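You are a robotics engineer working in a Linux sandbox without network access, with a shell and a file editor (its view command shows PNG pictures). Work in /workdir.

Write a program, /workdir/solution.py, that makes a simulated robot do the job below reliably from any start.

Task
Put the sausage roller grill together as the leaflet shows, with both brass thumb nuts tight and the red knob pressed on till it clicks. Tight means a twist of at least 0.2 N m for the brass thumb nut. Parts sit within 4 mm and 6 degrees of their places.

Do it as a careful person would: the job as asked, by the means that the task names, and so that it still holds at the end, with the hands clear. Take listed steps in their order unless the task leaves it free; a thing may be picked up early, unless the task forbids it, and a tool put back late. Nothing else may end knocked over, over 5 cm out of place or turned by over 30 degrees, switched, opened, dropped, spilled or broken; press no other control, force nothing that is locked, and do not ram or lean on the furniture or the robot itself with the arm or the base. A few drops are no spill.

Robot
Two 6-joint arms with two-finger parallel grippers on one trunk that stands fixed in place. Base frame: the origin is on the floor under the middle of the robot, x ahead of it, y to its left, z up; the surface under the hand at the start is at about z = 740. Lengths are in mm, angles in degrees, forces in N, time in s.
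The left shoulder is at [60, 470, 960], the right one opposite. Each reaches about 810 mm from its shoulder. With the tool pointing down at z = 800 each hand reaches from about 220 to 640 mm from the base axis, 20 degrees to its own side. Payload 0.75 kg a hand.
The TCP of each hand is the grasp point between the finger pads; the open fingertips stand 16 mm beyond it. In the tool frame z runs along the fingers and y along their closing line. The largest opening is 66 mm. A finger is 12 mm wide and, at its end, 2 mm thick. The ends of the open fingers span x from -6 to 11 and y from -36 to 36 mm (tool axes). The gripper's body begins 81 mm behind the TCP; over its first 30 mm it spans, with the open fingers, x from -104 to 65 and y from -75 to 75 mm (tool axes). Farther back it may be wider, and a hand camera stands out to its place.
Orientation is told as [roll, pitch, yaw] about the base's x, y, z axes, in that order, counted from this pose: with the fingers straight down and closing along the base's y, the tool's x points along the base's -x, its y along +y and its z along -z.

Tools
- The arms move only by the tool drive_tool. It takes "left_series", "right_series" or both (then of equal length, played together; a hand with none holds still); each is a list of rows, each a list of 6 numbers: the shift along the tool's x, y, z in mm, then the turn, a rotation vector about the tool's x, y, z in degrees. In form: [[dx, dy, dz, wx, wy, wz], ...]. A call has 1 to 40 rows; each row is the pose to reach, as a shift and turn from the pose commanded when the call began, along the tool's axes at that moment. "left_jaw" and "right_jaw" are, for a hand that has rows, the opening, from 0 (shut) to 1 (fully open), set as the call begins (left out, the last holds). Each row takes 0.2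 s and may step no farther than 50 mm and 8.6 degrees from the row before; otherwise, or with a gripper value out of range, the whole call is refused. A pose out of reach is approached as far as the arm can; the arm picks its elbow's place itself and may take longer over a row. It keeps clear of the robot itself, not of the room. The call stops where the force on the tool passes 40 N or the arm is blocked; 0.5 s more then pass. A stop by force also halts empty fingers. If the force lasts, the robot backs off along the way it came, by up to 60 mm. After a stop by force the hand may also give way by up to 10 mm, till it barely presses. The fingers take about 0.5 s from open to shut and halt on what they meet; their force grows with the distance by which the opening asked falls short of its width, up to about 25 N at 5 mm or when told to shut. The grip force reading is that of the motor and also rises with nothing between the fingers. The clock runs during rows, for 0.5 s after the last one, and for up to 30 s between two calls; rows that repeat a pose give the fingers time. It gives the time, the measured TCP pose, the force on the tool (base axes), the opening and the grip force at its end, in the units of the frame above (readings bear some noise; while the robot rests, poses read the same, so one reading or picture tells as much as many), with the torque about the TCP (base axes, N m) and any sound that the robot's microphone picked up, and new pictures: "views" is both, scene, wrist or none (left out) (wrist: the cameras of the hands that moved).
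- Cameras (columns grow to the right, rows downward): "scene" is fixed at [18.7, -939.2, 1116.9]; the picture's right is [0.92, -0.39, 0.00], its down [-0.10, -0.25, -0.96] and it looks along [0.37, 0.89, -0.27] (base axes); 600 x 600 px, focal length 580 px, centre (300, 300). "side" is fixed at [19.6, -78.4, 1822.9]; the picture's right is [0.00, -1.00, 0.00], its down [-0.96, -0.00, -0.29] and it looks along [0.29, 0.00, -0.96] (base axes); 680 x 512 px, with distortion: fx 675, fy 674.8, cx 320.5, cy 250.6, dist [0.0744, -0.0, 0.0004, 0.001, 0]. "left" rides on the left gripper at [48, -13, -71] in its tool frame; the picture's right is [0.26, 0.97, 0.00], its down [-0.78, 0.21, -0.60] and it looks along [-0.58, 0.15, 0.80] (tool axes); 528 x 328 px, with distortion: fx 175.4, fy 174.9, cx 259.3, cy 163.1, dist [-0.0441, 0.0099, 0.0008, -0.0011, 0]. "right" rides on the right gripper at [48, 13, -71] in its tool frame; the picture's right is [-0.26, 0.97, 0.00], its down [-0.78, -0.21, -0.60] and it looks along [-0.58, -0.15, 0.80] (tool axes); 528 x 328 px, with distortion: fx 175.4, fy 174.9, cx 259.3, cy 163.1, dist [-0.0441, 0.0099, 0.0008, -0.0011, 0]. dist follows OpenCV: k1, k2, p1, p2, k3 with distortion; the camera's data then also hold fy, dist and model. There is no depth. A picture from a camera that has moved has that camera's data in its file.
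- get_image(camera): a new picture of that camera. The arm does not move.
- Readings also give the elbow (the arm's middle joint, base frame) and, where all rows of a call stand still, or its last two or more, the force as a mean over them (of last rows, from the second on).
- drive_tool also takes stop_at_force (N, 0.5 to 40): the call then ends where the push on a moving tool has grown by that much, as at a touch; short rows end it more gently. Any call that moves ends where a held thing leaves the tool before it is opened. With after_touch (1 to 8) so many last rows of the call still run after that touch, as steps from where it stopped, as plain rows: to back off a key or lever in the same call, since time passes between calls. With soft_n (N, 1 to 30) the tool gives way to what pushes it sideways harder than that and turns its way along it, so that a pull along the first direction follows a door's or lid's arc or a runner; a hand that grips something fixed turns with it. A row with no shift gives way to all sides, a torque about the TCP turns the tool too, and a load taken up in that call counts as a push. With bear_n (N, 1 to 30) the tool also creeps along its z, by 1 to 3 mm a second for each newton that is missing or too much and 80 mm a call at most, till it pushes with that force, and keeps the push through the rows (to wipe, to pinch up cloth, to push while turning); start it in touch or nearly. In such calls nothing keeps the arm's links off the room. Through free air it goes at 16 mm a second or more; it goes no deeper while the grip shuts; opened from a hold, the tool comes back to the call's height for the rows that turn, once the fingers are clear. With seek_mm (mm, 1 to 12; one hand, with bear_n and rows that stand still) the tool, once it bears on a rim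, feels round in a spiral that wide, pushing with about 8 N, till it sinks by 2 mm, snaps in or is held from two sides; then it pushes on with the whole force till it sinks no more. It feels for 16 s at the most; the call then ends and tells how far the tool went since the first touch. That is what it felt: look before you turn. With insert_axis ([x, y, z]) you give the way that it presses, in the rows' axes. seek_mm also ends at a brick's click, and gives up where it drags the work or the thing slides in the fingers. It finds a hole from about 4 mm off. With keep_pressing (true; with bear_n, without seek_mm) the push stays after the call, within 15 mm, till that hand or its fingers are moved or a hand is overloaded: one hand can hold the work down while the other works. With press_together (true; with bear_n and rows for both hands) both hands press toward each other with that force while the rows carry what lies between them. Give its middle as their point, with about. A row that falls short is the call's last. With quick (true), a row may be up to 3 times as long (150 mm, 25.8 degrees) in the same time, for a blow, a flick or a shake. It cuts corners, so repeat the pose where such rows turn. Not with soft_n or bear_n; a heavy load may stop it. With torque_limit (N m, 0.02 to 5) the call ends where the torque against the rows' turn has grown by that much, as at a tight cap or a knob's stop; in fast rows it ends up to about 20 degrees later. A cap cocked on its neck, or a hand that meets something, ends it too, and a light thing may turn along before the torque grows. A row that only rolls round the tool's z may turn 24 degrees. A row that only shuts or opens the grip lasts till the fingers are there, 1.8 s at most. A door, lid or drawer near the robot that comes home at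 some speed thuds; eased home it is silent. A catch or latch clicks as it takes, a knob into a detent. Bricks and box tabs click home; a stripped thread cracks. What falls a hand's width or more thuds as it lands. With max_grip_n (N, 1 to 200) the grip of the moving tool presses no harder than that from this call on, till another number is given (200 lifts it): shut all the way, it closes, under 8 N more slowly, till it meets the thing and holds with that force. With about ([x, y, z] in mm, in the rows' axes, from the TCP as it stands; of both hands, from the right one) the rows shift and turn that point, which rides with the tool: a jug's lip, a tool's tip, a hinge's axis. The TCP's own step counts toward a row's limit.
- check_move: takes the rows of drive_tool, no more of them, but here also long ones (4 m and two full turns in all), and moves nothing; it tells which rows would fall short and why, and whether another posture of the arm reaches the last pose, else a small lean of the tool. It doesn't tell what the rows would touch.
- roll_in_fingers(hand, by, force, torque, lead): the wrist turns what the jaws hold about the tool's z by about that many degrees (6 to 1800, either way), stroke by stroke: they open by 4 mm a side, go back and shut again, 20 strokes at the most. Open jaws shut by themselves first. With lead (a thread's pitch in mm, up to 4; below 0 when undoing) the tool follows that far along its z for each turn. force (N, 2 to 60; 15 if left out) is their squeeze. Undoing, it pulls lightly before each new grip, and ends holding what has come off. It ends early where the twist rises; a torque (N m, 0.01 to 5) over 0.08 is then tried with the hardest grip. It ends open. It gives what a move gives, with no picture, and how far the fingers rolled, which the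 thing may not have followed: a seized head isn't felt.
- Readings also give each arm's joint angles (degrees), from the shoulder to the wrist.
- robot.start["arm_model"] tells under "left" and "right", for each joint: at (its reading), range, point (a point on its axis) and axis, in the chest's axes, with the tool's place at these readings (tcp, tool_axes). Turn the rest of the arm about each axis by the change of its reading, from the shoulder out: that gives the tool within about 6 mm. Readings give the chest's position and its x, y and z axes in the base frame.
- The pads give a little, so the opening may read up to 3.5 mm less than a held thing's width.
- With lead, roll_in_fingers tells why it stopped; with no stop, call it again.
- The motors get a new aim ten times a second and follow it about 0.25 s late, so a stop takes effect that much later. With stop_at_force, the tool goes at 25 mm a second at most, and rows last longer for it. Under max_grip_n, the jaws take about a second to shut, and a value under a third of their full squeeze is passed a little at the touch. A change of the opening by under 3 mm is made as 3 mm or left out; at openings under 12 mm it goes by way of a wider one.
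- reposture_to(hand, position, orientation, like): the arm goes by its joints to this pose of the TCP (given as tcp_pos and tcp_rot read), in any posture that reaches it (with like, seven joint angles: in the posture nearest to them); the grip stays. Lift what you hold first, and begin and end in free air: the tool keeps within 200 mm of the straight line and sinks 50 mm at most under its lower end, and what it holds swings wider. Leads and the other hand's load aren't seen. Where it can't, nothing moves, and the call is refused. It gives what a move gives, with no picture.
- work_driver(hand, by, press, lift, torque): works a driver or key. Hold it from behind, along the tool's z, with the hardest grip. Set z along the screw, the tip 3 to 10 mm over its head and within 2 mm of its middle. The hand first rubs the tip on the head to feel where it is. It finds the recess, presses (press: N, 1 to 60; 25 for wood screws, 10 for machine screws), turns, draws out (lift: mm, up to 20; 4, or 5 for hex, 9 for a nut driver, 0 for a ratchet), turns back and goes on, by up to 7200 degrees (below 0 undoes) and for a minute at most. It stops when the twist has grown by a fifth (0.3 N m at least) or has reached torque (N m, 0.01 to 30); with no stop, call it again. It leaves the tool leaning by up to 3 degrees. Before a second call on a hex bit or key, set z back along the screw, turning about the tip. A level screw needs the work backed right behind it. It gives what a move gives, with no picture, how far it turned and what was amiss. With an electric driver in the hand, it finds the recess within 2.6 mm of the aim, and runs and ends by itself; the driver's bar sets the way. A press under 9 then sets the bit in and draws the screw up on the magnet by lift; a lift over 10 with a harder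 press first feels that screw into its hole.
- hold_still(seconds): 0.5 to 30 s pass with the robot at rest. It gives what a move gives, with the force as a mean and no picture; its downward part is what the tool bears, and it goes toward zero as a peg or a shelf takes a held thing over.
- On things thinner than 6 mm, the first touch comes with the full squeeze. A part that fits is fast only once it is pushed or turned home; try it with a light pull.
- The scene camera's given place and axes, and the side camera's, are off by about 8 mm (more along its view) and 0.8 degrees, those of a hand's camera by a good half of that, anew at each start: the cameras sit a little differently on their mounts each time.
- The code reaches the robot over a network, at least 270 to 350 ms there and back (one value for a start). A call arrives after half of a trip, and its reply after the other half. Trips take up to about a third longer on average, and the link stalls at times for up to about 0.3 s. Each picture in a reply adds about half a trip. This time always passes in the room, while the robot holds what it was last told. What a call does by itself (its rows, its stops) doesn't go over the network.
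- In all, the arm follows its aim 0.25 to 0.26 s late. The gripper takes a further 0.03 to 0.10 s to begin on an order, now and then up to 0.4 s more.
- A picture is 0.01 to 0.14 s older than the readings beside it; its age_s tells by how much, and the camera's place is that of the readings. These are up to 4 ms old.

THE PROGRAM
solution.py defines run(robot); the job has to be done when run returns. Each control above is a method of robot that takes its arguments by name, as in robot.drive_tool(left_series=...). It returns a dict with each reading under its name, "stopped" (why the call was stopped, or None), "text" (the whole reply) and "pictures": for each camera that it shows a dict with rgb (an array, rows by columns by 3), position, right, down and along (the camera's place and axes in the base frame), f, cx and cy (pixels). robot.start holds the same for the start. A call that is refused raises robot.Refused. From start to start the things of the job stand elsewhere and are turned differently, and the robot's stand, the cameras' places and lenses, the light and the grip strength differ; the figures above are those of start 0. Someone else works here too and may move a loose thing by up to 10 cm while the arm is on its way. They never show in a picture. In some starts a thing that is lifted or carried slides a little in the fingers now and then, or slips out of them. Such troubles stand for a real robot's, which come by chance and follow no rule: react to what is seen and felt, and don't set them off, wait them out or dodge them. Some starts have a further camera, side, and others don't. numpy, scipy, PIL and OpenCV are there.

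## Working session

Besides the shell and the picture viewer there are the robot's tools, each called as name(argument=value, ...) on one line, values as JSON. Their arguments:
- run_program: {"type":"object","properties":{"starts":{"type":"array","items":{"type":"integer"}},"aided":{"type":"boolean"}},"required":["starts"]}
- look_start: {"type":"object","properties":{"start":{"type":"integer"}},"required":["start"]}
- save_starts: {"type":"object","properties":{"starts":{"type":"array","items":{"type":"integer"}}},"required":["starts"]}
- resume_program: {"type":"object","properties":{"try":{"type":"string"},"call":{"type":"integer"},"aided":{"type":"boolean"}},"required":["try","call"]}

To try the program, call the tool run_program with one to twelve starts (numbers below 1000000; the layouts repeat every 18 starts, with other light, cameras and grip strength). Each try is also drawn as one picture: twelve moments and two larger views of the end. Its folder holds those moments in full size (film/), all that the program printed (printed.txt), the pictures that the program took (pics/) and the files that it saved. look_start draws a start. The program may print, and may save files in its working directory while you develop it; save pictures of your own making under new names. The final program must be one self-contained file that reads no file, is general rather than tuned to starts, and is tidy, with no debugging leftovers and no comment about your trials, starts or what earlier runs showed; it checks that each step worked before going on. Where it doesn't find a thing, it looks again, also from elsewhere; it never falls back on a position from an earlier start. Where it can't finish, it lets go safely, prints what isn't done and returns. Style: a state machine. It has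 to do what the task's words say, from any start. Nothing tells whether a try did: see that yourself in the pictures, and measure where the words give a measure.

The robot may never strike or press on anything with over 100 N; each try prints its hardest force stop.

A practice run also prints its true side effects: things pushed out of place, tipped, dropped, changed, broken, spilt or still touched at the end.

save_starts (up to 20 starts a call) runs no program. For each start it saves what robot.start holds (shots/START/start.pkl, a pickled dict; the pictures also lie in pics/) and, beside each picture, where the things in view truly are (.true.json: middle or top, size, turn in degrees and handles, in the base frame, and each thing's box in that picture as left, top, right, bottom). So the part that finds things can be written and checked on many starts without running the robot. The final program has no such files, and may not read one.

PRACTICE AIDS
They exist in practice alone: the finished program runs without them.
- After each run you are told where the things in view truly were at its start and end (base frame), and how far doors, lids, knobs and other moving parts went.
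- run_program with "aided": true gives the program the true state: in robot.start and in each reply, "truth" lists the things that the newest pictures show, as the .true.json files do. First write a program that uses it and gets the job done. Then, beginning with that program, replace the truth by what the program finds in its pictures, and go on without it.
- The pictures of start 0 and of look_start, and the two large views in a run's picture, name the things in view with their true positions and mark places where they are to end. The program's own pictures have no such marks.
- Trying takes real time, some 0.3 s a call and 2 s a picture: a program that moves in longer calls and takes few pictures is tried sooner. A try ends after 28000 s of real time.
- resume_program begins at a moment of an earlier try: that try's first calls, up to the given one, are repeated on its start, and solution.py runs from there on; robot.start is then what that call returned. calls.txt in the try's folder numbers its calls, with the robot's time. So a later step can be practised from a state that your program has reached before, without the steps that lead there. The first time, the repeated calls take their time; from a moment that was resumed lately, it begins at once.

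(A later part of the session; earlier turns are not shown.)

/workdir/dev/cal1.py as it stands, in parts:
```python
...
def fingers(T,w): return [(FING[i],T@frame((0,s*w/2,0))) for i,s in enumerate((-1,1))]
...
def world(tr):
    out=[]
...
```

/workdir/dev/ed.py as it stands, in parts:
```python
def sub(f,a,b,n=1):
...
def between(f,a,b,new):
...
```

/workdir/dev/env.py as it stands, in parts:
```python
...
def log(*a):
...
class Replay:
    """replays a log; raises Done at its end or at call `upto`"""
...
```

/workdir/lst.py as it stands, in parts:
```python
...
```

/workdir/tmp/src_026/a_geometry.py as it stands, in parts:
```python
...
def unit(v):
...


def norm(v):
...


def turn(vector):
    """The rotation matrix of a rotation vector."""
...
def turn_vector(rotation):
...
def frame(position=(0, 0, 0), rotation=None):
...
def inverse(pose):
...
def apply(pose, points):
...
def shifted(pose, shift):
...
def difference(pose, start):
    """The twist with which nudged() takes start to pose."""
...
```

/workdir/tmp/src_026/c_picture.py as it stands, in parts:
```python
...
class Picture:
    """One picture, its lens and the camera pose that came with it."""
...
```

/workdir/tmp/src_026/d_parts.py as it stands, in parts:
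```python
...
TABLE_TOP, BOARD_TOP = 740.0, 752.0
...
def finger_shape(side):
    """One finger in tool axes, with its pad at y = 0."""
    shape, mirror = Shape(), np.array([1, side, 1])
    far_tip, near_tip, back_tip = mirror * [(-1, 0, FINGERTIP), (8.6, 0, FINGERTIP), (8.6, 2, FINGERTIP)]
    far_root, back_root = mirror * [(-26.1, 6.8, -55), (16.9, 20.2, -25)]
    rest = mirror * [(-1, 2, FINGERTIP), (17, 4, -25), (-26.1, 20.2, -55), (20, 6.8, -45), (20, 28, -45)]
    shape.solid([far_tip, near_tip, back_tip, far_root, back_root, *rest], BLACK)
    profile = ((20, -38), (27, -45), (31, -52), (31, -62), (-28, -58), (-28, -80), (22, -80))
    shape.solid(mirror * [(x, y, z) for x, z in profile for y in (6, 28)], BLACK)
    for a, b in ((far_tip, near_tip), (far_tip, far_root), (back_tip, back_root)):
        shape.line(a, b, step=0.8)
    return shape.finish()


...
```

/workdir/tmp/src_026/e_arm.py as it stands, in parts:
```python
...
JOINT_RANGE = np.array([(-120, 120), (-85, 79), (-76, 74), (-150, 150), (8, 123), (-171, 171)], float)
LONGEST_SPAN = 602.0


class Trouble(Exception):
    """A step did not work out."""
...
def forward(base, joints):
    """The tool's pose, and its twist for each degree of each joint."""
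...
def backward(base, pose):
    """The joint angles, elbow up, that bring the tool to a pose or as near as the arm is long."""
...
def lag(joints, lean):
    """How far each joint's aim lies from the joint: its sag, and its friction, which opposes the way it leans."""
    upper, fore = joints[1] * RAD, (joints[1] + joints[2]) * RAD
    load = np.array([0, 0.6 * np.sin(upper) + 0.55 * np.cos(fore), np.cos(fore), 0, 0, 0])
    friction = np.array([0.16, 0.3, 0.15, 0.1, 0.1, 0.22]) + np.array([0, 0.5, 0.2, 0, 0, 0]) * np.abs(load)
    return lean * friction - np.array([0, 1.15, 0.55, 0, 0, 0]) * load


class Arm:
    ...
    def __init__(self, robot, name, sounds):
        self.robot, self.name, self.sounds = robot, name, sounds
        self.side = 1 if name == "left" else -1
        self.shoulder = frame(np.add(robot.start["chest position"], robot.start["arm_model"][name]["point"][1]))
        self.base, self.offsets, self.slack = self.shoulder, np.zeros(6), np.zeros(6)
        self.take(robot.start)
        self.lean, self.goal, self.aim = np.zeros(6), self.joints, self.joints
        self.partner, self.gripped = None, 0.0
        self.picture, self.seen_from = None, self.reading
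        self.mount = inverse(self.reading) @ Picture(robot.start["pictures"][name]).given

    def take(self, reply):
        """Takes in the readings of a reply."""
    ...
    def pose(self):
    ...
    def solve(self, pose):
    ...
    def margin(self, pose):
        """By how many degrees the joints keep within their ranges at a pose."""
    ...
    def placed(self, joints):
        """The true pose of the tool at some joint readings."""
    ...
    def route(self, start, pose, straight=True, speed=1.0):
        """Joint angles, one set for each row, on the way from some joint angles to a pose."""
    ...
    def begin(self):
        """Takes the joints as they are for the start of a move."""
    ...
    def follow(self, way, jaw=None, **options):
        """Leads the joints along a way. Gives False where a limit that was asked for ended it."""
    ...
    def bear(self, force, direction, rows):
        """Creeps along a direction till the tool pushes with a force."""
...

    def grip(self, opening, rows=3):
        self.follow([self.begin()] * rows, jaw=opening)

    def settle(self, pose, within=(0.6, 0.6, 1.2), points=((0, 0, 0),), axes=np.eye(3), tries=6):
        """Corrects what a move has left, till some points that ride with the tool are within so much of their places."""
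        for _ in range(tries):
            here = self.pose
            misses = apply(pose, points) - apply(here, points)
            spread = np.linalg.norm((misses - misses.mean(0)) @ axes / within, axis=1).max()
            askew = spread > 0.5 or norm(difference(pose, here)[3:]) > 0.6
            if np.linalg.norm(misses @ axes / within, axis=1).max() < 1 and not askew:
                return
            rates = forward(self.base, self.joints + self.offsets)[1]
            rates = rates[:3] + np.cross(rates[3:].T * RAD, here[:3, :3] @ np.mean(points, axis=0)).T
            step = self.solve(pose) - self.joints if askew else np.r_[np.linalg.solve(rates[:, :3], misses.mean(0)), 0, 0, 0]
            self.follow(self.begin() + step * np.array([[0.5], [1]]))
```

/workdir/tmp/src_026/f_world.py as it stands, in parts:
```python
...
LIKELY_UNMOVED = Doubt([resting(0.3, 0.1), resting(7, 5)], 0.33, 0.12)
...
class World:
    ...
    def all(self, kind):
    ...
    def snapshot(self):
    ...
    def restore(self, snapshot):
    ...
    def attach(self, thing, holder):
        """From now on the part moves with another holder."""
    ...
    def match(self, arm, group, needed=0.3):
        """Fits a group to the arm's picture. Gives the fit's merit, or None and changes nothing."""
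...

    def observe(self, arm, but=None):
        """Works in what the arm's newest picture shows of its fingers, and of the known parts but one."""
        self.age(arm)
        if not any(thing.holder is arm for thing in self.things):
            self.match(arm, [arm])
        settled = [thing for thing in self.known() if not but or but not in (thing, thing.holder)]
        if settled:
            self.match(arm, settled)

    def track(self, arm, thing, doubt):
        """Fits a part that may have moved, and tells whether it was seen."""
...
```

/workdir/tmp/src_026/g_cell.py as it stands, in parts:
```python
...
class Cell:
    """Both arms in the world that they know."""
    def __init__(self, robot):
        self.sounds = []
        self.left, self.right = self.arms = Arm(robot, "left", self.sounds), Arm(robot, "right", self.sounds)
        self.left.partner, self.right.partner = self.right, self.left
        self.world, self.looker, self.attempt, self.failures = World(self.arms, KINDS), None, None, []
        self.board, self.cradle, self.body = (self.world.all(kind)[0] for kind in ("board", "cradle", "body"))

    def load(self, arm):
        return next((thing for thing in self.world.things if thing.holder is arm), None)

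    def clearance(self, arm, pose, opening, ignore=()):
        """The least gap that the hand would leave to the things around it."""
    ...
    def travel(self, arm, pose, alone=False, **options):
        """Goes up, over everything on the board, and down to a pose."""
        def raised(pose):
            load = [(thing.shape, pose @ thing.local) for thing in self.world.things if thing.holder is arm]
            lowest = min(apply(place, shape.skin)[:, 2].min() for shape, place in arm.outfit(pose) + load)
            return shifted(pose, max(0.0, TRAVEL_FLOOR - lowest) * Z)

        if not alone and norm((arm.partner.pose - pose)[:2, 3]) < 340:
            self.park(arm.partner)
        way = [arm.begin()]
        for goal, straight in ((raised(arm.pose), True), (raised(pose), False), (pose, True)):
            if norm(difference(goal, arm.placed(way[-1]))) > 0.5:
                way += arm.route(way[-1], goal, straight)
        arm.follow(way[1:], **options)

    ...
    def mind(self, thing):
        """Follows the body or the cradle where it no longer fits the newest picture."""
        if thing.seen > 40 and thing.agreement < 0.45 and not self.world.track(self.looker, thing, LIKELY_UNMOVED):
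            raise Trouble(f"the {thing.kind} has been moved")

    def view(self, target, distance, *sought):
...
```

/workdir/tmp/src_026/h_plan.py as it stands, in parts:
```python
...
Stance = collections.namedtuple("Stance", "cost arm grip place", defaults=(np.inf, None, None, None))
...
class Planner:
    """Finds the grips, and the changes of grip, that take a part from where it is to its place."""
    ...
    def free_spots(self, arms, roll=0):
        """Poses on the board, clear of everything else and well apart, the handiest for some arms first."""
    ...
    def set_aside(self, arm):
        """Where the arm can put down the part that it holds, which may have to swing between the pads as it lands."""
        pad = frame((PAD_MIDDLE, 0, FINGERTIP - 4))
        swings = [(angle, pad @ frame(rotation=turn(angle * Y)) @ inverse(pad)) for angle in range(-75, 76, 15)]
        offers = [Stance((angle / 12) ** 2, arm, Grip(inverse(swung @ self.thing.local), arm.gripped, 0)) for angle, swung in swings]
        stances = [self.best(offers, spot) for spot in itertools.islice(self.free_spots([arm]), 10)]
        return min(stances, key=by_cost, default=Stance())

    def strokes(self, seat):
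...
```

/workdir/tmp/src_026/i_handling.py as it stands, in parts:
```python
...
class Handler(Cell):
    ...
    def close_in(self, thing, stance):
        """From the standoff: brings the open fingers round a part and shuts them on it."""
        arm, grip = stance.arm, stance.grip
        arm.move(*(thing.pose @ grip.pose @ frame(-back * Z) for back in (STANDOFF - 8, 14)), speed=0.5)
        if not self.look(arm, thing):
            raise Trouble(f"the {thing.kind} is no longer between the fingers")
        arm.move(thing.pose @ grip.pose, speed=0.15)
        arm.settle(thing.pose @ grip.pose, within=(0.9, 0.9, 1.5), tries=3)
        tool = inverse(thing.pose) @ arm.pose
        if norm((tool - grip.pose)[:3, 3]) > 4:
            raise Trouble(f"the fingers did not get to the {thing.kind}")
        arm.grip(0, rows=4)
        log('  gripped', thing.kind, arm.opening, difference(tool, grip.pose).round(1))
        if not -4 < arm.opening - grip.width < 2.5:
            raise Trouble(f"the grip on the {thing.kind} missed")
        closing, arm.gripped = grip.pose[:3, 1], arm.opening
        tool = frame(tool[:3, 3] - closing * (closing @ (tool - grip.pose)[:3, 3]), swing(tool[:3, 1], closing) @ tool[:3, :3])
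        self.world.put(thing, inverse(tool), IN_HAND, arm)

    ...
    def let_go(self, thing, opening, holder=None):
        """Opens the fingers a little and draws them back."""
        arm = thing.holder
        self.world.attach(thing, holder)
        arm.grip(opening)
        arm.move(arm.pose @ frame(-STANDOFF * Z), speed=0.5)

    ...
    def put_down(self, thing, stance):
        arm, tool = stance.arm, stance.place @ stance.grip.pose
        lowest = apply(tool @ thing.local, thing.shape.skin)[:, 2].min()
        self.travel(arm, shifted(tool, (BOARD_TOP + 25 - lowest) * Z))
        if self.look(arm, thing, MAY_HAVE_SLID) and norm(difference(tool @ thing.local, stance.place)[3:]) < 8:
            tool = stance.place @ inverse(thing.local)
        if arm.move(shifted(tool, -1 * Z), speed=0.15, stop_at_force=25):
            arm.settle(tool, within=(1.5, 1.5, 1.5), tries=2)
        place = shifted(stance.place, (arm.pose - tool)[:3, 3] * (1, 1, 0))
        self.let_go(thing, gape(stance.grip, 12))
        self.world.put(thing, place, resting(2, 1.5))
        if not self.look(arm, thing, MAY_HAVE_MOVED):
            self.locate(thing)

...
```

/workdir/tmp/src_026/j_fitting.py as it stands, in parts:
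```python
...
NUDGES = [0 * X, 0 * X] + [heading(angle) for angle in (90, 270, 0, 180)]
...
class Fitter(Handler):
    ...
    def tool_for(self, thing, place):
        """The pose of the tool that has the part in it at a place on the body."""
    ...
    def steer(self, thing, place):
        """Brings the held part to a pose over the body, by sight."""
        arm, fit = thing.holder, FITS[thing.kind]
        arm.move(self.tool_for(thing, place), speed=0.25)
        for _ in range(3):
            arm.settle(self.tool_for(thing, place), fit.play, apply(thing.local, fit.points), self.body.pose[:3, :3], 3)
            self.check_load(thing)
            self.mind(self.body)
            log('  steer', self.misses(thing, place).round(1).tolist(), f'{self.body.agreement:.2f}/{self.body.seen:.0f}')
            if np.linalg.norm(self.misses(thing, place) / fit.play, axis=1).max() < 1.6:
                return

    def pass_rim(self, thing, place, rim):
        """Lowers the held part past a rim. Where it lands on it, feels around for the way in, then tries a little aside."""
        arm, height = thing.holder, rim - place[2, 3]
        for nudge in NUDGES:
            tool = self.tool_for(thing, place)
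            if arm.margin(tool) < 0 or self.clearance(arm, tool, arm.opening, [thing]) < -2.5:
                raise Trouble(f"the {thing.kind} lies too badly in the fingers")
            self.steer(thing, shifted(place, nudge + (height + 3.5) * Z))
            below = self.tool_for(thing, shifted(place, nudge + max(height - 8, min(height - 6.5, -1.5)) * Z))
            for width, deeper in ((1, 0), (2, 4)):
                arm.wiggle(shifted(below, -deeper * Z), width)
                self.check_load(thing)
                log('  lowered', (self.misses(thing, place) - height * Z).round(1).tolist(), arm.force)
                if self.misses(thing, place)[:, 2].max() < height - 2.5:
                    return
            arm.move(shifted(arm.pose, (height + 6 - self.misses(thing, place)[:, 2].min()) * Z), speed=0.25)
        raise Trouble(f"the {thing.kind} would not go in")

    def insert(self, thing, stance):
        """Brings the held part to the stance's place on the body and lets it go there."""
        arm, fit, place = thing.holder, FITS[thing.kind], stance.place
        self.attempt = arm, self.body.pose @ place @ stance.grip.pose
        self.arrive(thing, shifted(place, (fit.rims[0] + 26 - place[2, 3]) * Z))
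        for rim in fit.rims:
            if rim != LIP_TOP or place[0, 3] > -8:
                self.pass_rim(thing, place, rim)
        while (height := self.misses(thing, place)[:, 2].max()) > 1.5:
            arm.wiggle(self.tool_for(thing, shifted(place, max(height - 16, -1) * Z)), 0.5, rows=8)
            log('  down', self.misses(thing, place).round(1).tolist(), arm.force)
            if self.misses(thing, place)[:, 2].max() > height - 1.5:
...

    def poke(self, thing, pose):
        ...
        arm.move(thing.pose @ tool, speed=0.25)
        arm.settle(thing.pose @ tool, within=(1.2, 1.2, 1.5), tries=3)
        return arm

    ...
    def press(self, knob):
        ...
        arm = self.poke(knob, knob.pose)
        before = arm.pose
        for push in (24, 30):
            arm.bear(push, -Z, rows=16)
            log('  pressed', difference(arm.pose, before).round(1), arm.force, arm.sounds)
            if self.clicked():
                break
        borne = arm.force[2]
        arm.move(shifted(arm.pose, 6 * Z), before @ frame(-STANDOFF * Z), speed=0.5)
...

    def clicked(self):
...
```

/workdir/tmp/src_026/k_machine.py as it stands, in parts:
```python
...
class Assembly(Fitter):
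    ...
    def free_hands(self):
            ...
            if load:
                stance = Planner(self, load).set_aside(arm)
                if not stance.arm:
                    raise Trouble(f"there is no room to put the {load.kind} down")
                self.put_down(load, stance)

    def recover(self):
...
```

```bash
cd /workdir/dev && export OMP_NUM_THREADS=1 OPENBLAS_NUM_THREADS=1 && cat > t29.py <<'EOF'
from env import *
for run in ('026_start34','026_start47','026_start20'):
  R=Replay(run);C=Cell(R)
  for arm in C.arms:
    h=arm.name;cmd=arm.reading.copy();D=[];T=[];Q=[]
    for n,k,r in R.L[1:]:
        if h+'_series' not in k: continue
        if r['stopped'] or 'bear_n' in k: break
        row=np.array(k[h+'_series'][-1]);cmd=cmd@frame(row[:3],turn(row[3:]))
        arm.take(r);q=arm.joints;J=forward(arm.shoulder,q)[1]
        tau=(J[:3].T/RAD/1000)@arm.force+J[3:].T@arm.torque
        D.append(backward(arm.shoulder,cmd)-q);T.append(tau);Q.append(q)
    D,T,Q=map(np.array,(D,T,Q))
    if len(D)<30: continue
    up,fo=Q[:,1]*RAD,(Q[:,1]+Q[:,2])*RAD;out=[]
    for j in range(6):
        A=np.c_[T[:,j],np.sin(up),np.cos(fo),np.cos(fo+Q[:,4]*RAD),np.ones(len(D))];c,res,*_=np.linalg.lstsq(A,D[:,j],rcond=None)
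        out.append(f'{-c[0]:.2f}({np.std(D[:,j]-A@c):.2f})')
    print(run,h,len(D),out)
EOF
python t29.py
```

```text
026_start34 left 62 ['0.12(0.19)', '0.40(0.60)', '0.22(0.25)', '-0.13(0.29)', '-0.00(0.27)', '1.10(0.29)']
026_start34 right 226 ['0.04(0.16)', '0.31(0.66)', '0.13(0.31)', '0.08(0.43)', '0.02(0.27)', '1.40(0.31)']
026_start47 left 111 ['0.01(0.16)', '0.46(0.58)', '0.18(0.37)', '0.24(0.38)', '0.02(0.29)', '1.93(0.31)']
026_start47 right 288 ['0.09(0.16)', '0.13(0.79)', '0.14(0.34)', '0.34(0.28)', '-0.04(0.28)', '0.70(0.29)']
026_start20 left 259 ['0.16(0.18)', '0.15(0.73)', '0.10(0.49)', '0.31(0.24)', '0.00(0.36)', '3.82(0.36)']
026_start20 right 272 ['0.33(0.29)', '0.27(0.71)', '0.12(0.48)', '0.62(0.36)', '0.12(0.46)', '4.41(0.32)']
```

```bash
cd /workdir/dev && export OMP_NUM_THREADS=1 OPENBLAS_NUM_THREADS=1 && cat > /workdir/tmp/e1.py <<'EOF'
import sys;sys.path.insert(0,'/workdir/dev')
from ed import *
# A
sub('f_world.py','''    def observe(self, arm, but=None):''','''    def find_fingers(self, arm):
        """Finds how a camera sits on its mount from where its picture shows the fingers."""
        before, best = self.snapshot(), (0.0, None)
        for shift in itertools.product((-4, 0, 4), (-4, 0, 4), (-12, -6, 0, 6, 12)):
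            arm.mount = arm.mount @ frame(shift)
            if self.match(arm, [arm]) is not None and arm.agreement > best[0]:
                best = arm.agreement, self.snapshot()
            self.restore(before)
        self.restore(best[1] or before)
        log('  fingers', arm.name, round(best[0], 2), (arm.mount - dict(before[1])[arm]["mount"])[:3, 3].round(1))

    def observe(self, arm, but=None):''')
sub('e_arm.py','''        self.picture, self.seen_from = None, self.reading
        self.mount = inverse(self.reading) @ Picture(robot.start["pictures"][name]).given
''','''        self.picture, self.seen_from = Picture(robot.start["pictures"][name]), self.reading
        self.mount = inverse(self.reading) @ self.picture.given
''')
sub('g_cell.py','''        self.board, self.cradle, self.body = (self.world.all(kind)[0] for kind in ("board", "cradle", "body"))
''','''        self.board, self.cradle, self.body = (self.world.all(kind)[0] for kind in ("board", "cradle", "body"))
        for arm in self.arms:
            self.world.find_fingers(arm)
''')
# B
sub('g_cell.py','''                way += arm.route(way[-1], goal, straight)
''','''                leg = arm.route(way[-1], goal, straight)
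                way += leg if straight else [np.clip(arm.solve(raised(arm.placed(joints))), *JOINT_RANGE.T) for joints in leg]
''')
# C
sub('e_arm.py','''    return lean * friction -''','''    friction[2] *= np.interp(joints[2], (-50, -30, 0), (0.62, 0.92, 1))
    return lean * friction -''')
sub('e_arm.py','''LONGEST_SPAN = 602.0
''','''JOINT_STIFFNESS = np.array([43.0, 265.0, 227.0, 10.0, 37.0, 10.0])
LONGEST_SPAN = 602.0
''')
between('e_arm.py','''    def settle(self''',None,'''    def settle(self, pose, within, points=((0, 0, 0),), axes=np.eye(3), tries=5):
        """Corrects what a move has left, till some points that ride with the tool are about so near their places.

        Each correction goes by way of a small roll, since the robot ignores aims that are too near the last one.
        """
        for leeway in 1.2 ** np.arange(tries):
            here = self.pose
            misses = apply(pose, points) - apply(here, points)
            spread = np.linalg.norm((misses - misses.mean(0)) @ axes / within, axis=1).max()
            askew = spread > 0.5 * leeway or norm(difference(pose, here)[3:]) > 0.7 * leeway
            blocked = (self.force[2] > 10 or norm(self.force) > 24) and self.force @ misses.mean(0) < 0
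            log('      settle', difference(here, pose).round(1), self.force, 'blocked' * blocked)
            if blocked or (np.linalg.norm(misses @ axes / within, axis=1).max() < leeway and not askew):
                return
            rates = forward(self.base, self.joints + self.offsets)[1]
            rates = rates[:3] + np.cross(rates[3:].T * RAD, here[:3, :3] @ np.mean(points, axis=0)).T
            step = self.solve(pose) - self.joints if askew else np.r_[np.linalg.solve(rates[:, :3], misses.mean(0)), 0, 0, 0]
            start = self.begin()
            self.follow([start + 0.4 * step + (0, 0, 0, 0, 0, 1.5), start + 0.8 * step])
''')
sub('e_arm.py','''    def grip(self, opening, rows=3):''','''    def gives_way(self, direction):
        """The way in which the soft joints let the tool go under a force; aimed that way, it pushes without skidding."""
        rates = forward(self.shoulder, self.joints)[1][:3]
        return unit(rates @ (direction @ rates / JOINT_STIFFNESS))

    def grip(self, opening, rows=3):''')
sub('i_handling.py','within=(0.9, 0.9, 1.5), tries=3)','within=(0.9, 0.9, 1.5))')
sub('i_handling.py','within=(1.5, 1.5, 1.5), tries=2)','within=(1.5, 1.5, 1.5), tries=3)')
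sub('j_fitting.py','within=(1.2, 1.2, 1.5), tries=3)','within=(1.2, 1.2, 1.5))')
sub('j_fitting.py','within=(0.9, 0.9, 1.5), tries=3)','within=(0.9, 0.9, 1.5))')
sub('j_fitting.py','self.body.pose[:3, :3], 3)','self.body.pose[:3, :3], 4)')
# D
sub('j_fitting.py','''    def pass_rim(self, thing, place, rim):''','''    def pass_rim(self, thing, stance, rim):''')
sub('j_fitting.py','''        arm, height = thing.holder, rim - place[2, 3]
        for nudge in NUDGES:
            tool = self.tool_for(thing, place)
            if arm.margin(tool) < 0 or self.clearance(arm, tool, arm.opening, [thing]) < -2.5:''','''        arm, place, height = stance.arm, stance.place, rim - stance.place[2, 3]
        for nudge in NUDGES:
            tool, swung = self.tool_for(thing, place), norm(turn_vector(thing.local @ stance.grip.pose))
            if swung > 22 or arm.margin(tool) < 0 or self.clearance(arm, tool, arm.opening, [thing]) < -2.5:''')
sub('j_fitting.py','self.pass_rim(thing, place, rim)','self.pass_rim(thing, stance, rim)')
# E
sub('g_cell.py','''        if thing.seen > 40 and thing.agreement < 0.45 and not self.world.track(self.looker, thing, LIKELY_UNMOVED):
            raise Trouble(f"the {thing.kind} has been moved")
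''','''        if thing.seen > 40 and thing.agreement < 0.45:
            if not self.world.track(self.looker, thing, LIKELY_UNMOVED) or thing.agreement < LIKELY_UNMOVED.needed:
                raise Trouble(f"the {thing.kind} has been moved")
''')
# F
sub('h_plan.py','''        stances = [self.best(offers, spot) for spot in itertools.islice(self.free_spots([arm]), 10)]
        return min(stances, key=by_cost, default=Stance())
''','''        spots = list(itertools.islice(self.free_spots([arm]), 10))
        for height in (0, 5, 10, 20, 40):
            stance = min((self.best(offers, shifted(spot, height * Z)) for spot in spots), key=by_cost, default=Stance())
            if stance.arm:
                return stance
        raise Trouble(f"there is no room to put the {self.thing.kind} down")
''')
sub('k_machine.py','''                stance = Planner(self, load).set_aside(arm)
                if not stance.arm:
                    raise Trouble(f"there is no room to put the {load.kind} down")
                self.put_down(load, stance)
''','''                self.put_down(load, Planner(self, load).set_aside(arm))
''')
sub('i_handling.py','''        self.travel(arm, shifted(tool, (BOARD_TOP + 25 - lowest) * Z))''','''        self.travel(arm, shifted(tool, max(BOARD_TOP + 25 - lowest, 10) * Z))''')
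# G
sub('d_parts.py','(-26.1, 20.2, -55), (20, 6.8, -45), (20, 28, -45)]','(-26.1, 33.5, -55), (20, 6.8, -45), (20, 29, -45)]')
# H
sub('i_handling.py','''        """Opens the fingers a little and draws them back."""
        arm = thing.holder
        self.world.attach(thing, holder)
        arm.grip(opening)
''','''        """Opens the fingers, wider than asked where there is room, and draws them back."""
        arm = thing.holder
        self.world.attach(thing, holder)
        roomy = [wider for wider in opening + np.array([4, 9, 14]) if self.clearance(arm, arm.pose, wider, [thing]) > 2.5]
        arm.grip(max(roomy, default=opening))
''')
# I
sub('j_fitting.py','''        before = arm.pose
        for push in (24, 30):
            arm.bear(push, -Z, rows=16)
            log('  pressed', difference(arm.pose, before).round(1), arm.force, arm.sounds)
            if self.clicked():
                break
''','''        before, way = arm.pose, arm.gives_way(-Z)
        for push in (24, 27, 30):
            arm.bear(push * -way[2], way, rows=16)
            log('  pressed', way.round(2), difference(arm.pose, before).round(1), arm.force, arm.sounds)
            if self.clicked() or norm((arm.pose - before)[:2, 3]) > 9:
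                break
''')
EOF
python /workdir/tmp/e1.py && cd /workdir && sh stub.sh && cd dev && time python smoke.py 1 | tail -3
```

```text
Trouble in fasten: nut 1 did not get tight
Not done: nut 1, nut 2, the knob
1 calls 967 49
real	0m52.980s
user	0m52.772s
sys	0m0.135s
```

```bash
cd /workdir/dev && export OMP_NUM_THREADS=1 OPENBLAS_NUM_THREADS=1 && python smoke.py 1 -v > ../tmp/o.txt; grep -n "strokes" ../tmp/o.txt | head -2; grep -A40 -m1 "^strokes" ../tmp/o.txt | grep -v settle | cut -c1-150
```

```text
170:strokes right 0.0 210.0 -120.0
209:strokes right 0.0 210.0 -120.0
strokes right 0.0 210.0 -120.0
  at [ 0. -0.  0.  0. -0.  0.]
  stroke h 6.5 0.00 w 25 to -120 [-0.  -0.  -0.7] [ 0.5 -0.5 -0.5] [0 0 0] -0.0
  at [-0.  -0.   0.2 -0.   0.   0. ]
  stroke h 5.6 0.00 w 25 to -120 [-0.  -0.  -0.9] [ 0.5 -0.5 -0.5] [0 0 0] -0.0
  at [-0.  -0.   0.1 -0.   0.   0. ]
  stroke h 4.7 0.00 w 25 to -120 [ 0.   0.  -0.7] [ 0.5 -0.5 -0.5] [0 0 0] -0.0
  at [ 0.   0.   0.2  0.  -0.  -0. ]
stopped: torque
  stroke h 3.8 0.00 w 25 to -120 [-0.  -0.  -0.8] [ 0.5 -0.5 -0.5] [0 0 0] -0.0
  at [-0.  -0.   0.2 -0.   0.  -0. ]
  stroke h 2.8 0.00 w 25 to -120 [ 0.1  0.1 -0.7] [ 0.5 -0.5 -0.5] [0 0 0] -0.0
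  at [ 0.1  0.1  0.2  0.  -0.   0. ]
  stroke h 1.9 0.00 w 25 to -120 [ 0.1  0.1 -0.5] [ 0.5 -0.5 -0.5] [0 0 0] -0.0
  at [ 0.1  0.1  0.4  0.  -0.  -0. ]
  stroke h 1.0 0.00 w 25 to -120 [ 0.   0.  -0.7] [ 0.5 -0.5 -0.5] [0 0 0] -0.0
  at [ 0.   0.   0.3  0.  -0.  -0. ]
stopped: torque
  stroke h 0.1 0.00 w 25 to -120 [ 0.   0.  -0.8] [ 0.5 -0.5 -0.5] [0 0 0] -0.0
  at [ 0. -0. -0. -0.  0. -0.]
  stroke h 0.0 0.00 w 25 to -120 [ 0.1  0.1 -0.6] [ 0.5 -0.5 -0.5] [0 0 0] -0.0
  at [ 0. -0.  0. -0. -0.  0.]
  stroke h 0.0 0.00 w 25 to -120 [ 0.1  0.1 -0.6] [ 0.5 -0.5 -0.5] [0 0 0] -0.0
  at [ 0. -0.  0. -0. -0.  0.]
  stroke h 0.0 0.00 w 25 to -120 [ 0.1  0.1 -0.6] [ 0.5 -0.5 -0.5] [0 0 0] -0.0
TROUBLE in fasten: nut 1 did not get tight
== recover nut 1 0.0 call 331
== fasten nut 1 0.0 call 339
strokes right 0.0 210.0 -120.0
```

```bash
cd /workdir/dev && export OMP_NUM_THREADS=1 OPENBLAS_NUM_THREADS=1 && time python t7.py 0 1 2 3 4 5 6 7 8 9 10 11 12 13 14 15 16 17 2>&1 | grep -v fingers
```

```text
Still running in the background as job /tmp/bash_jobs.1000/277e93f2b29a (pid 7373).
```

```bash
cat /tmp/bash_jobs.1000/277e93f2b29a/stdout
```

```text
0: pa:r0>r0-43w2c2!l12 ro:l20>l22 ro:l20>l62>r31>r14 ro:l0>l60>r70>r10 ro:l0>l60>r70>r10 ro:l0>l60>r70>r10 ba:r0>r0 ba:r20>r20 nu:r15>r15@l0/330.0 nu:r35>r35@r50/90.0 kn:r0>r0+63w35c0!r0 45
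1: pa:r10>r10-2w26c0!r6 ro:l10>l31>r62>r36 ro:l20>l44 ro:l20>l36 ro:l20>l28 ro:l28>l28 ba:r20>r20 ba:r20>r20>l30>l30 nu:r0>r0@r0/330.0 nu:r30>r30@l0/324.0 kn:r0>r0+63w35c0!r0 36
2: pa:r0>r0-2w26c0!r0 ro:r41>r31 ro:l10>l61>r60>r20 ro:l20>l36 ro:l20>l28 ro:l22>l28 ba:r0>r0 ba:r20>r20 nu:r26>r30@r0/330.0 nu:r10>r10@l5/108.0 kn:r0>r0+63w35c0!r0 42
3: pa:r0>r0-3w26c0!r0 ro:l20>l36 ro:l20>l36 ro:l20>l28 ro:l10>l22 ro:l14>l22 ba:r0>r0 ba:r10>r10>.l20>l20 nu:l15>l0>.l50>l40@r0/330.0 nu:r20>r20@l0/330.0 kn:r0>r0+63w35c0!r0 52
4: pa:r0>r0-2w26c0!r0 ro:r41>r30 ro:l30>l41 ro:l20>l36 ro:l20>l28 ro:l22>l28 ba:r0>r0 ba:r30>r30 nu:r0>r0@r0/330.0 nu:r10>r10@l0/330.0 kn:r0>r0+63w35c0!r0 36
5: pa:r0>r0-2w26c0!r0 ro:l22>l28 ro:l10>l31 ro:l10>l22 ro:l10>l22 ro:l10>l14 ba:r0>r0 ba:r20>r20>l40>l40 nu:r0>r0@r0/330.0 nu:r15>r15@l0/330.0 kn:r0>r0+63w35c0!r0 37
6: pa:r0>r0-2w26c0!r0 ro:l20>l44 ro:l20>l36 ro:l20>l28 ro:l10>l31 ro:l14>l22 ba:r0>r0 ba:r20>r20>l40>l40 nu:r10>r10@r0/324.0 nu:r20>r20@l0/324.0 kn:r0>r0+63w35c0!r0 36
7: pa:r10>r10-2w26c0!r6 ro:l10>l31>r62>r36 ro:l20>l44 ro:l20>l36 ro:l20>l28 ro:l28>l28 ba:r20>r20 ba:r10>r10>.l30>l30 nu:r45>r45>.r0>r0@r0/330.0 nu:r25>r25@l0/324.0 kn:r0>r0+63w35c0!r0 37
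8: pa:r0>r0-2w26c0!r0 ro:r41>r31 ro:l30>l41 ro:l20>l36 ro:l20>l28 ro:l22>l28 ba:r0>r0 ba:r0>r0>.r30>r30 nu:r0>r0@r0/330.0 nu:r15>r15@l0/324.0 kn:r0>r0+63w35c0!r0 39
9: pa:r15>r15-43w26c0!l6 ro:l20>l36 ro:l20>l36 ro:l10>l31 ro:l10>l22 ro:l14>l22 ba:r20>r20 ba:r20>r20>l30>l30 nu:r5>r5@r0/324.0 nu:r15>r15>.l5>l5@l0/330.0 kn:r5>r5+63w35c0!r6 37
10: pa:r0>r0>.r5>r5-43w2c2!r0 ro:r41>r31 ro:l20>l62>r31>r14 ro:l10>l61>r70>r20 ro:l14>l61>r70>r10 ro:l22>l61>r60>r10 ba:r0>r0>.r40>r40 ba:r0>r0 nu:r45>r45@r50/54.0 nu:r15>r15@r20/108.0 kn:r5>r5>.l45>l45+63w35c0!l42 42
11: pa:r0>r0-2w26c0!r0 ro:l0>l10 ro:l10>l61>r60>r10 ro:l0>l60>r70>r10 ro:l0>l60>r70>r10 ro:l10>l60>r70>r10 ba:r20>r20>l30>l30 ba:r0>r0 nu:r15>r15@r15/108.0 nu:r0>r0@r0/330.0 kn:r15>r15+69w35c2!r24 37
12: pa:r0>r0-3w26c0!r0 ro:l22>l28 ro:l10>l31 ro:l10>l22 ro:l10>l14 ro:l10>l14 ba:r0>r0 ba:r30>r30 nu:r0>r0@r0/330.0 nu:r15>r15@l0/330.0 kn:r0>r0+63w35c0!r0 41
13: pa:r0>r0-3w26c0!r0 ro:r41>r30 ro:l20>l36 ro:l20>l36 ro:l20>l28 ro:l14>l22 ba:r0>r0 ba:r0>r0>.r30>r30 nu:r0>r0@r0/324.0 nu:r15>r15@l0/324.0 kn:r0>r0+63w35c0!r0 35
14: pa:r0>r0-2w26c0!r0 ro:l10>l22 ro:l10>l61>r60>r10 ro:l0>l60>r70>r10 ro:l0>l60>r70>r10 ro:l22>l48>r46>r14 ba:r30>r30 ba:r0>r0 nu:r10>r10@r10/108.0 nu:r0>r0@r0/324.0 kn:r15>r15+69w35c2!r24 29
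15: pa:r0>r0-2w26c0!r0 ro:r41>r31 ro:l10>l61>r60>r20 ro:l20>l36 ro:l20>l28 ro:l22>l28 ba:r0>r0 ba:r20>r20 nu:r0>r0@r0/330.0 nu:r10>r10@l5/108.0 kn:r0>r0+63w35c0!r0 36
16: pa:r0>r0-2w26c0!r0 ro:r36>r28 ro:r44>r22 ro:l20>l62>r31>r14 ro:l22>l61>r70>r10 ro:l28>l48>r46>r14 ba:r0>r0 ba:r0>r0>.r30>r30 nu:r39>r20@r0/330.0 nu:r15>r15@r15/108.0 kn:r0>r0+63w35c0!r0 31
17: pa:r25>r25-43w26c0!l0 ro:l10>l14 ro:l0>l10 ro:l0>l10 ro:l0>l10 ro:l0>l10 ba:r30>r30 ba:r0>r0>.l20>l20 nu:l10>l10@l0/330.0 nu:r0>r0>.l10>l10@l0/324.0 kn:r5>r5+63w35c0!r6 55
```

```bash
cd /workdir && cp -r src tmp/src_031
cat solution.py
```

```text
import sys;sys.path.insert(0,'/workdir/dev')
from env import *
```

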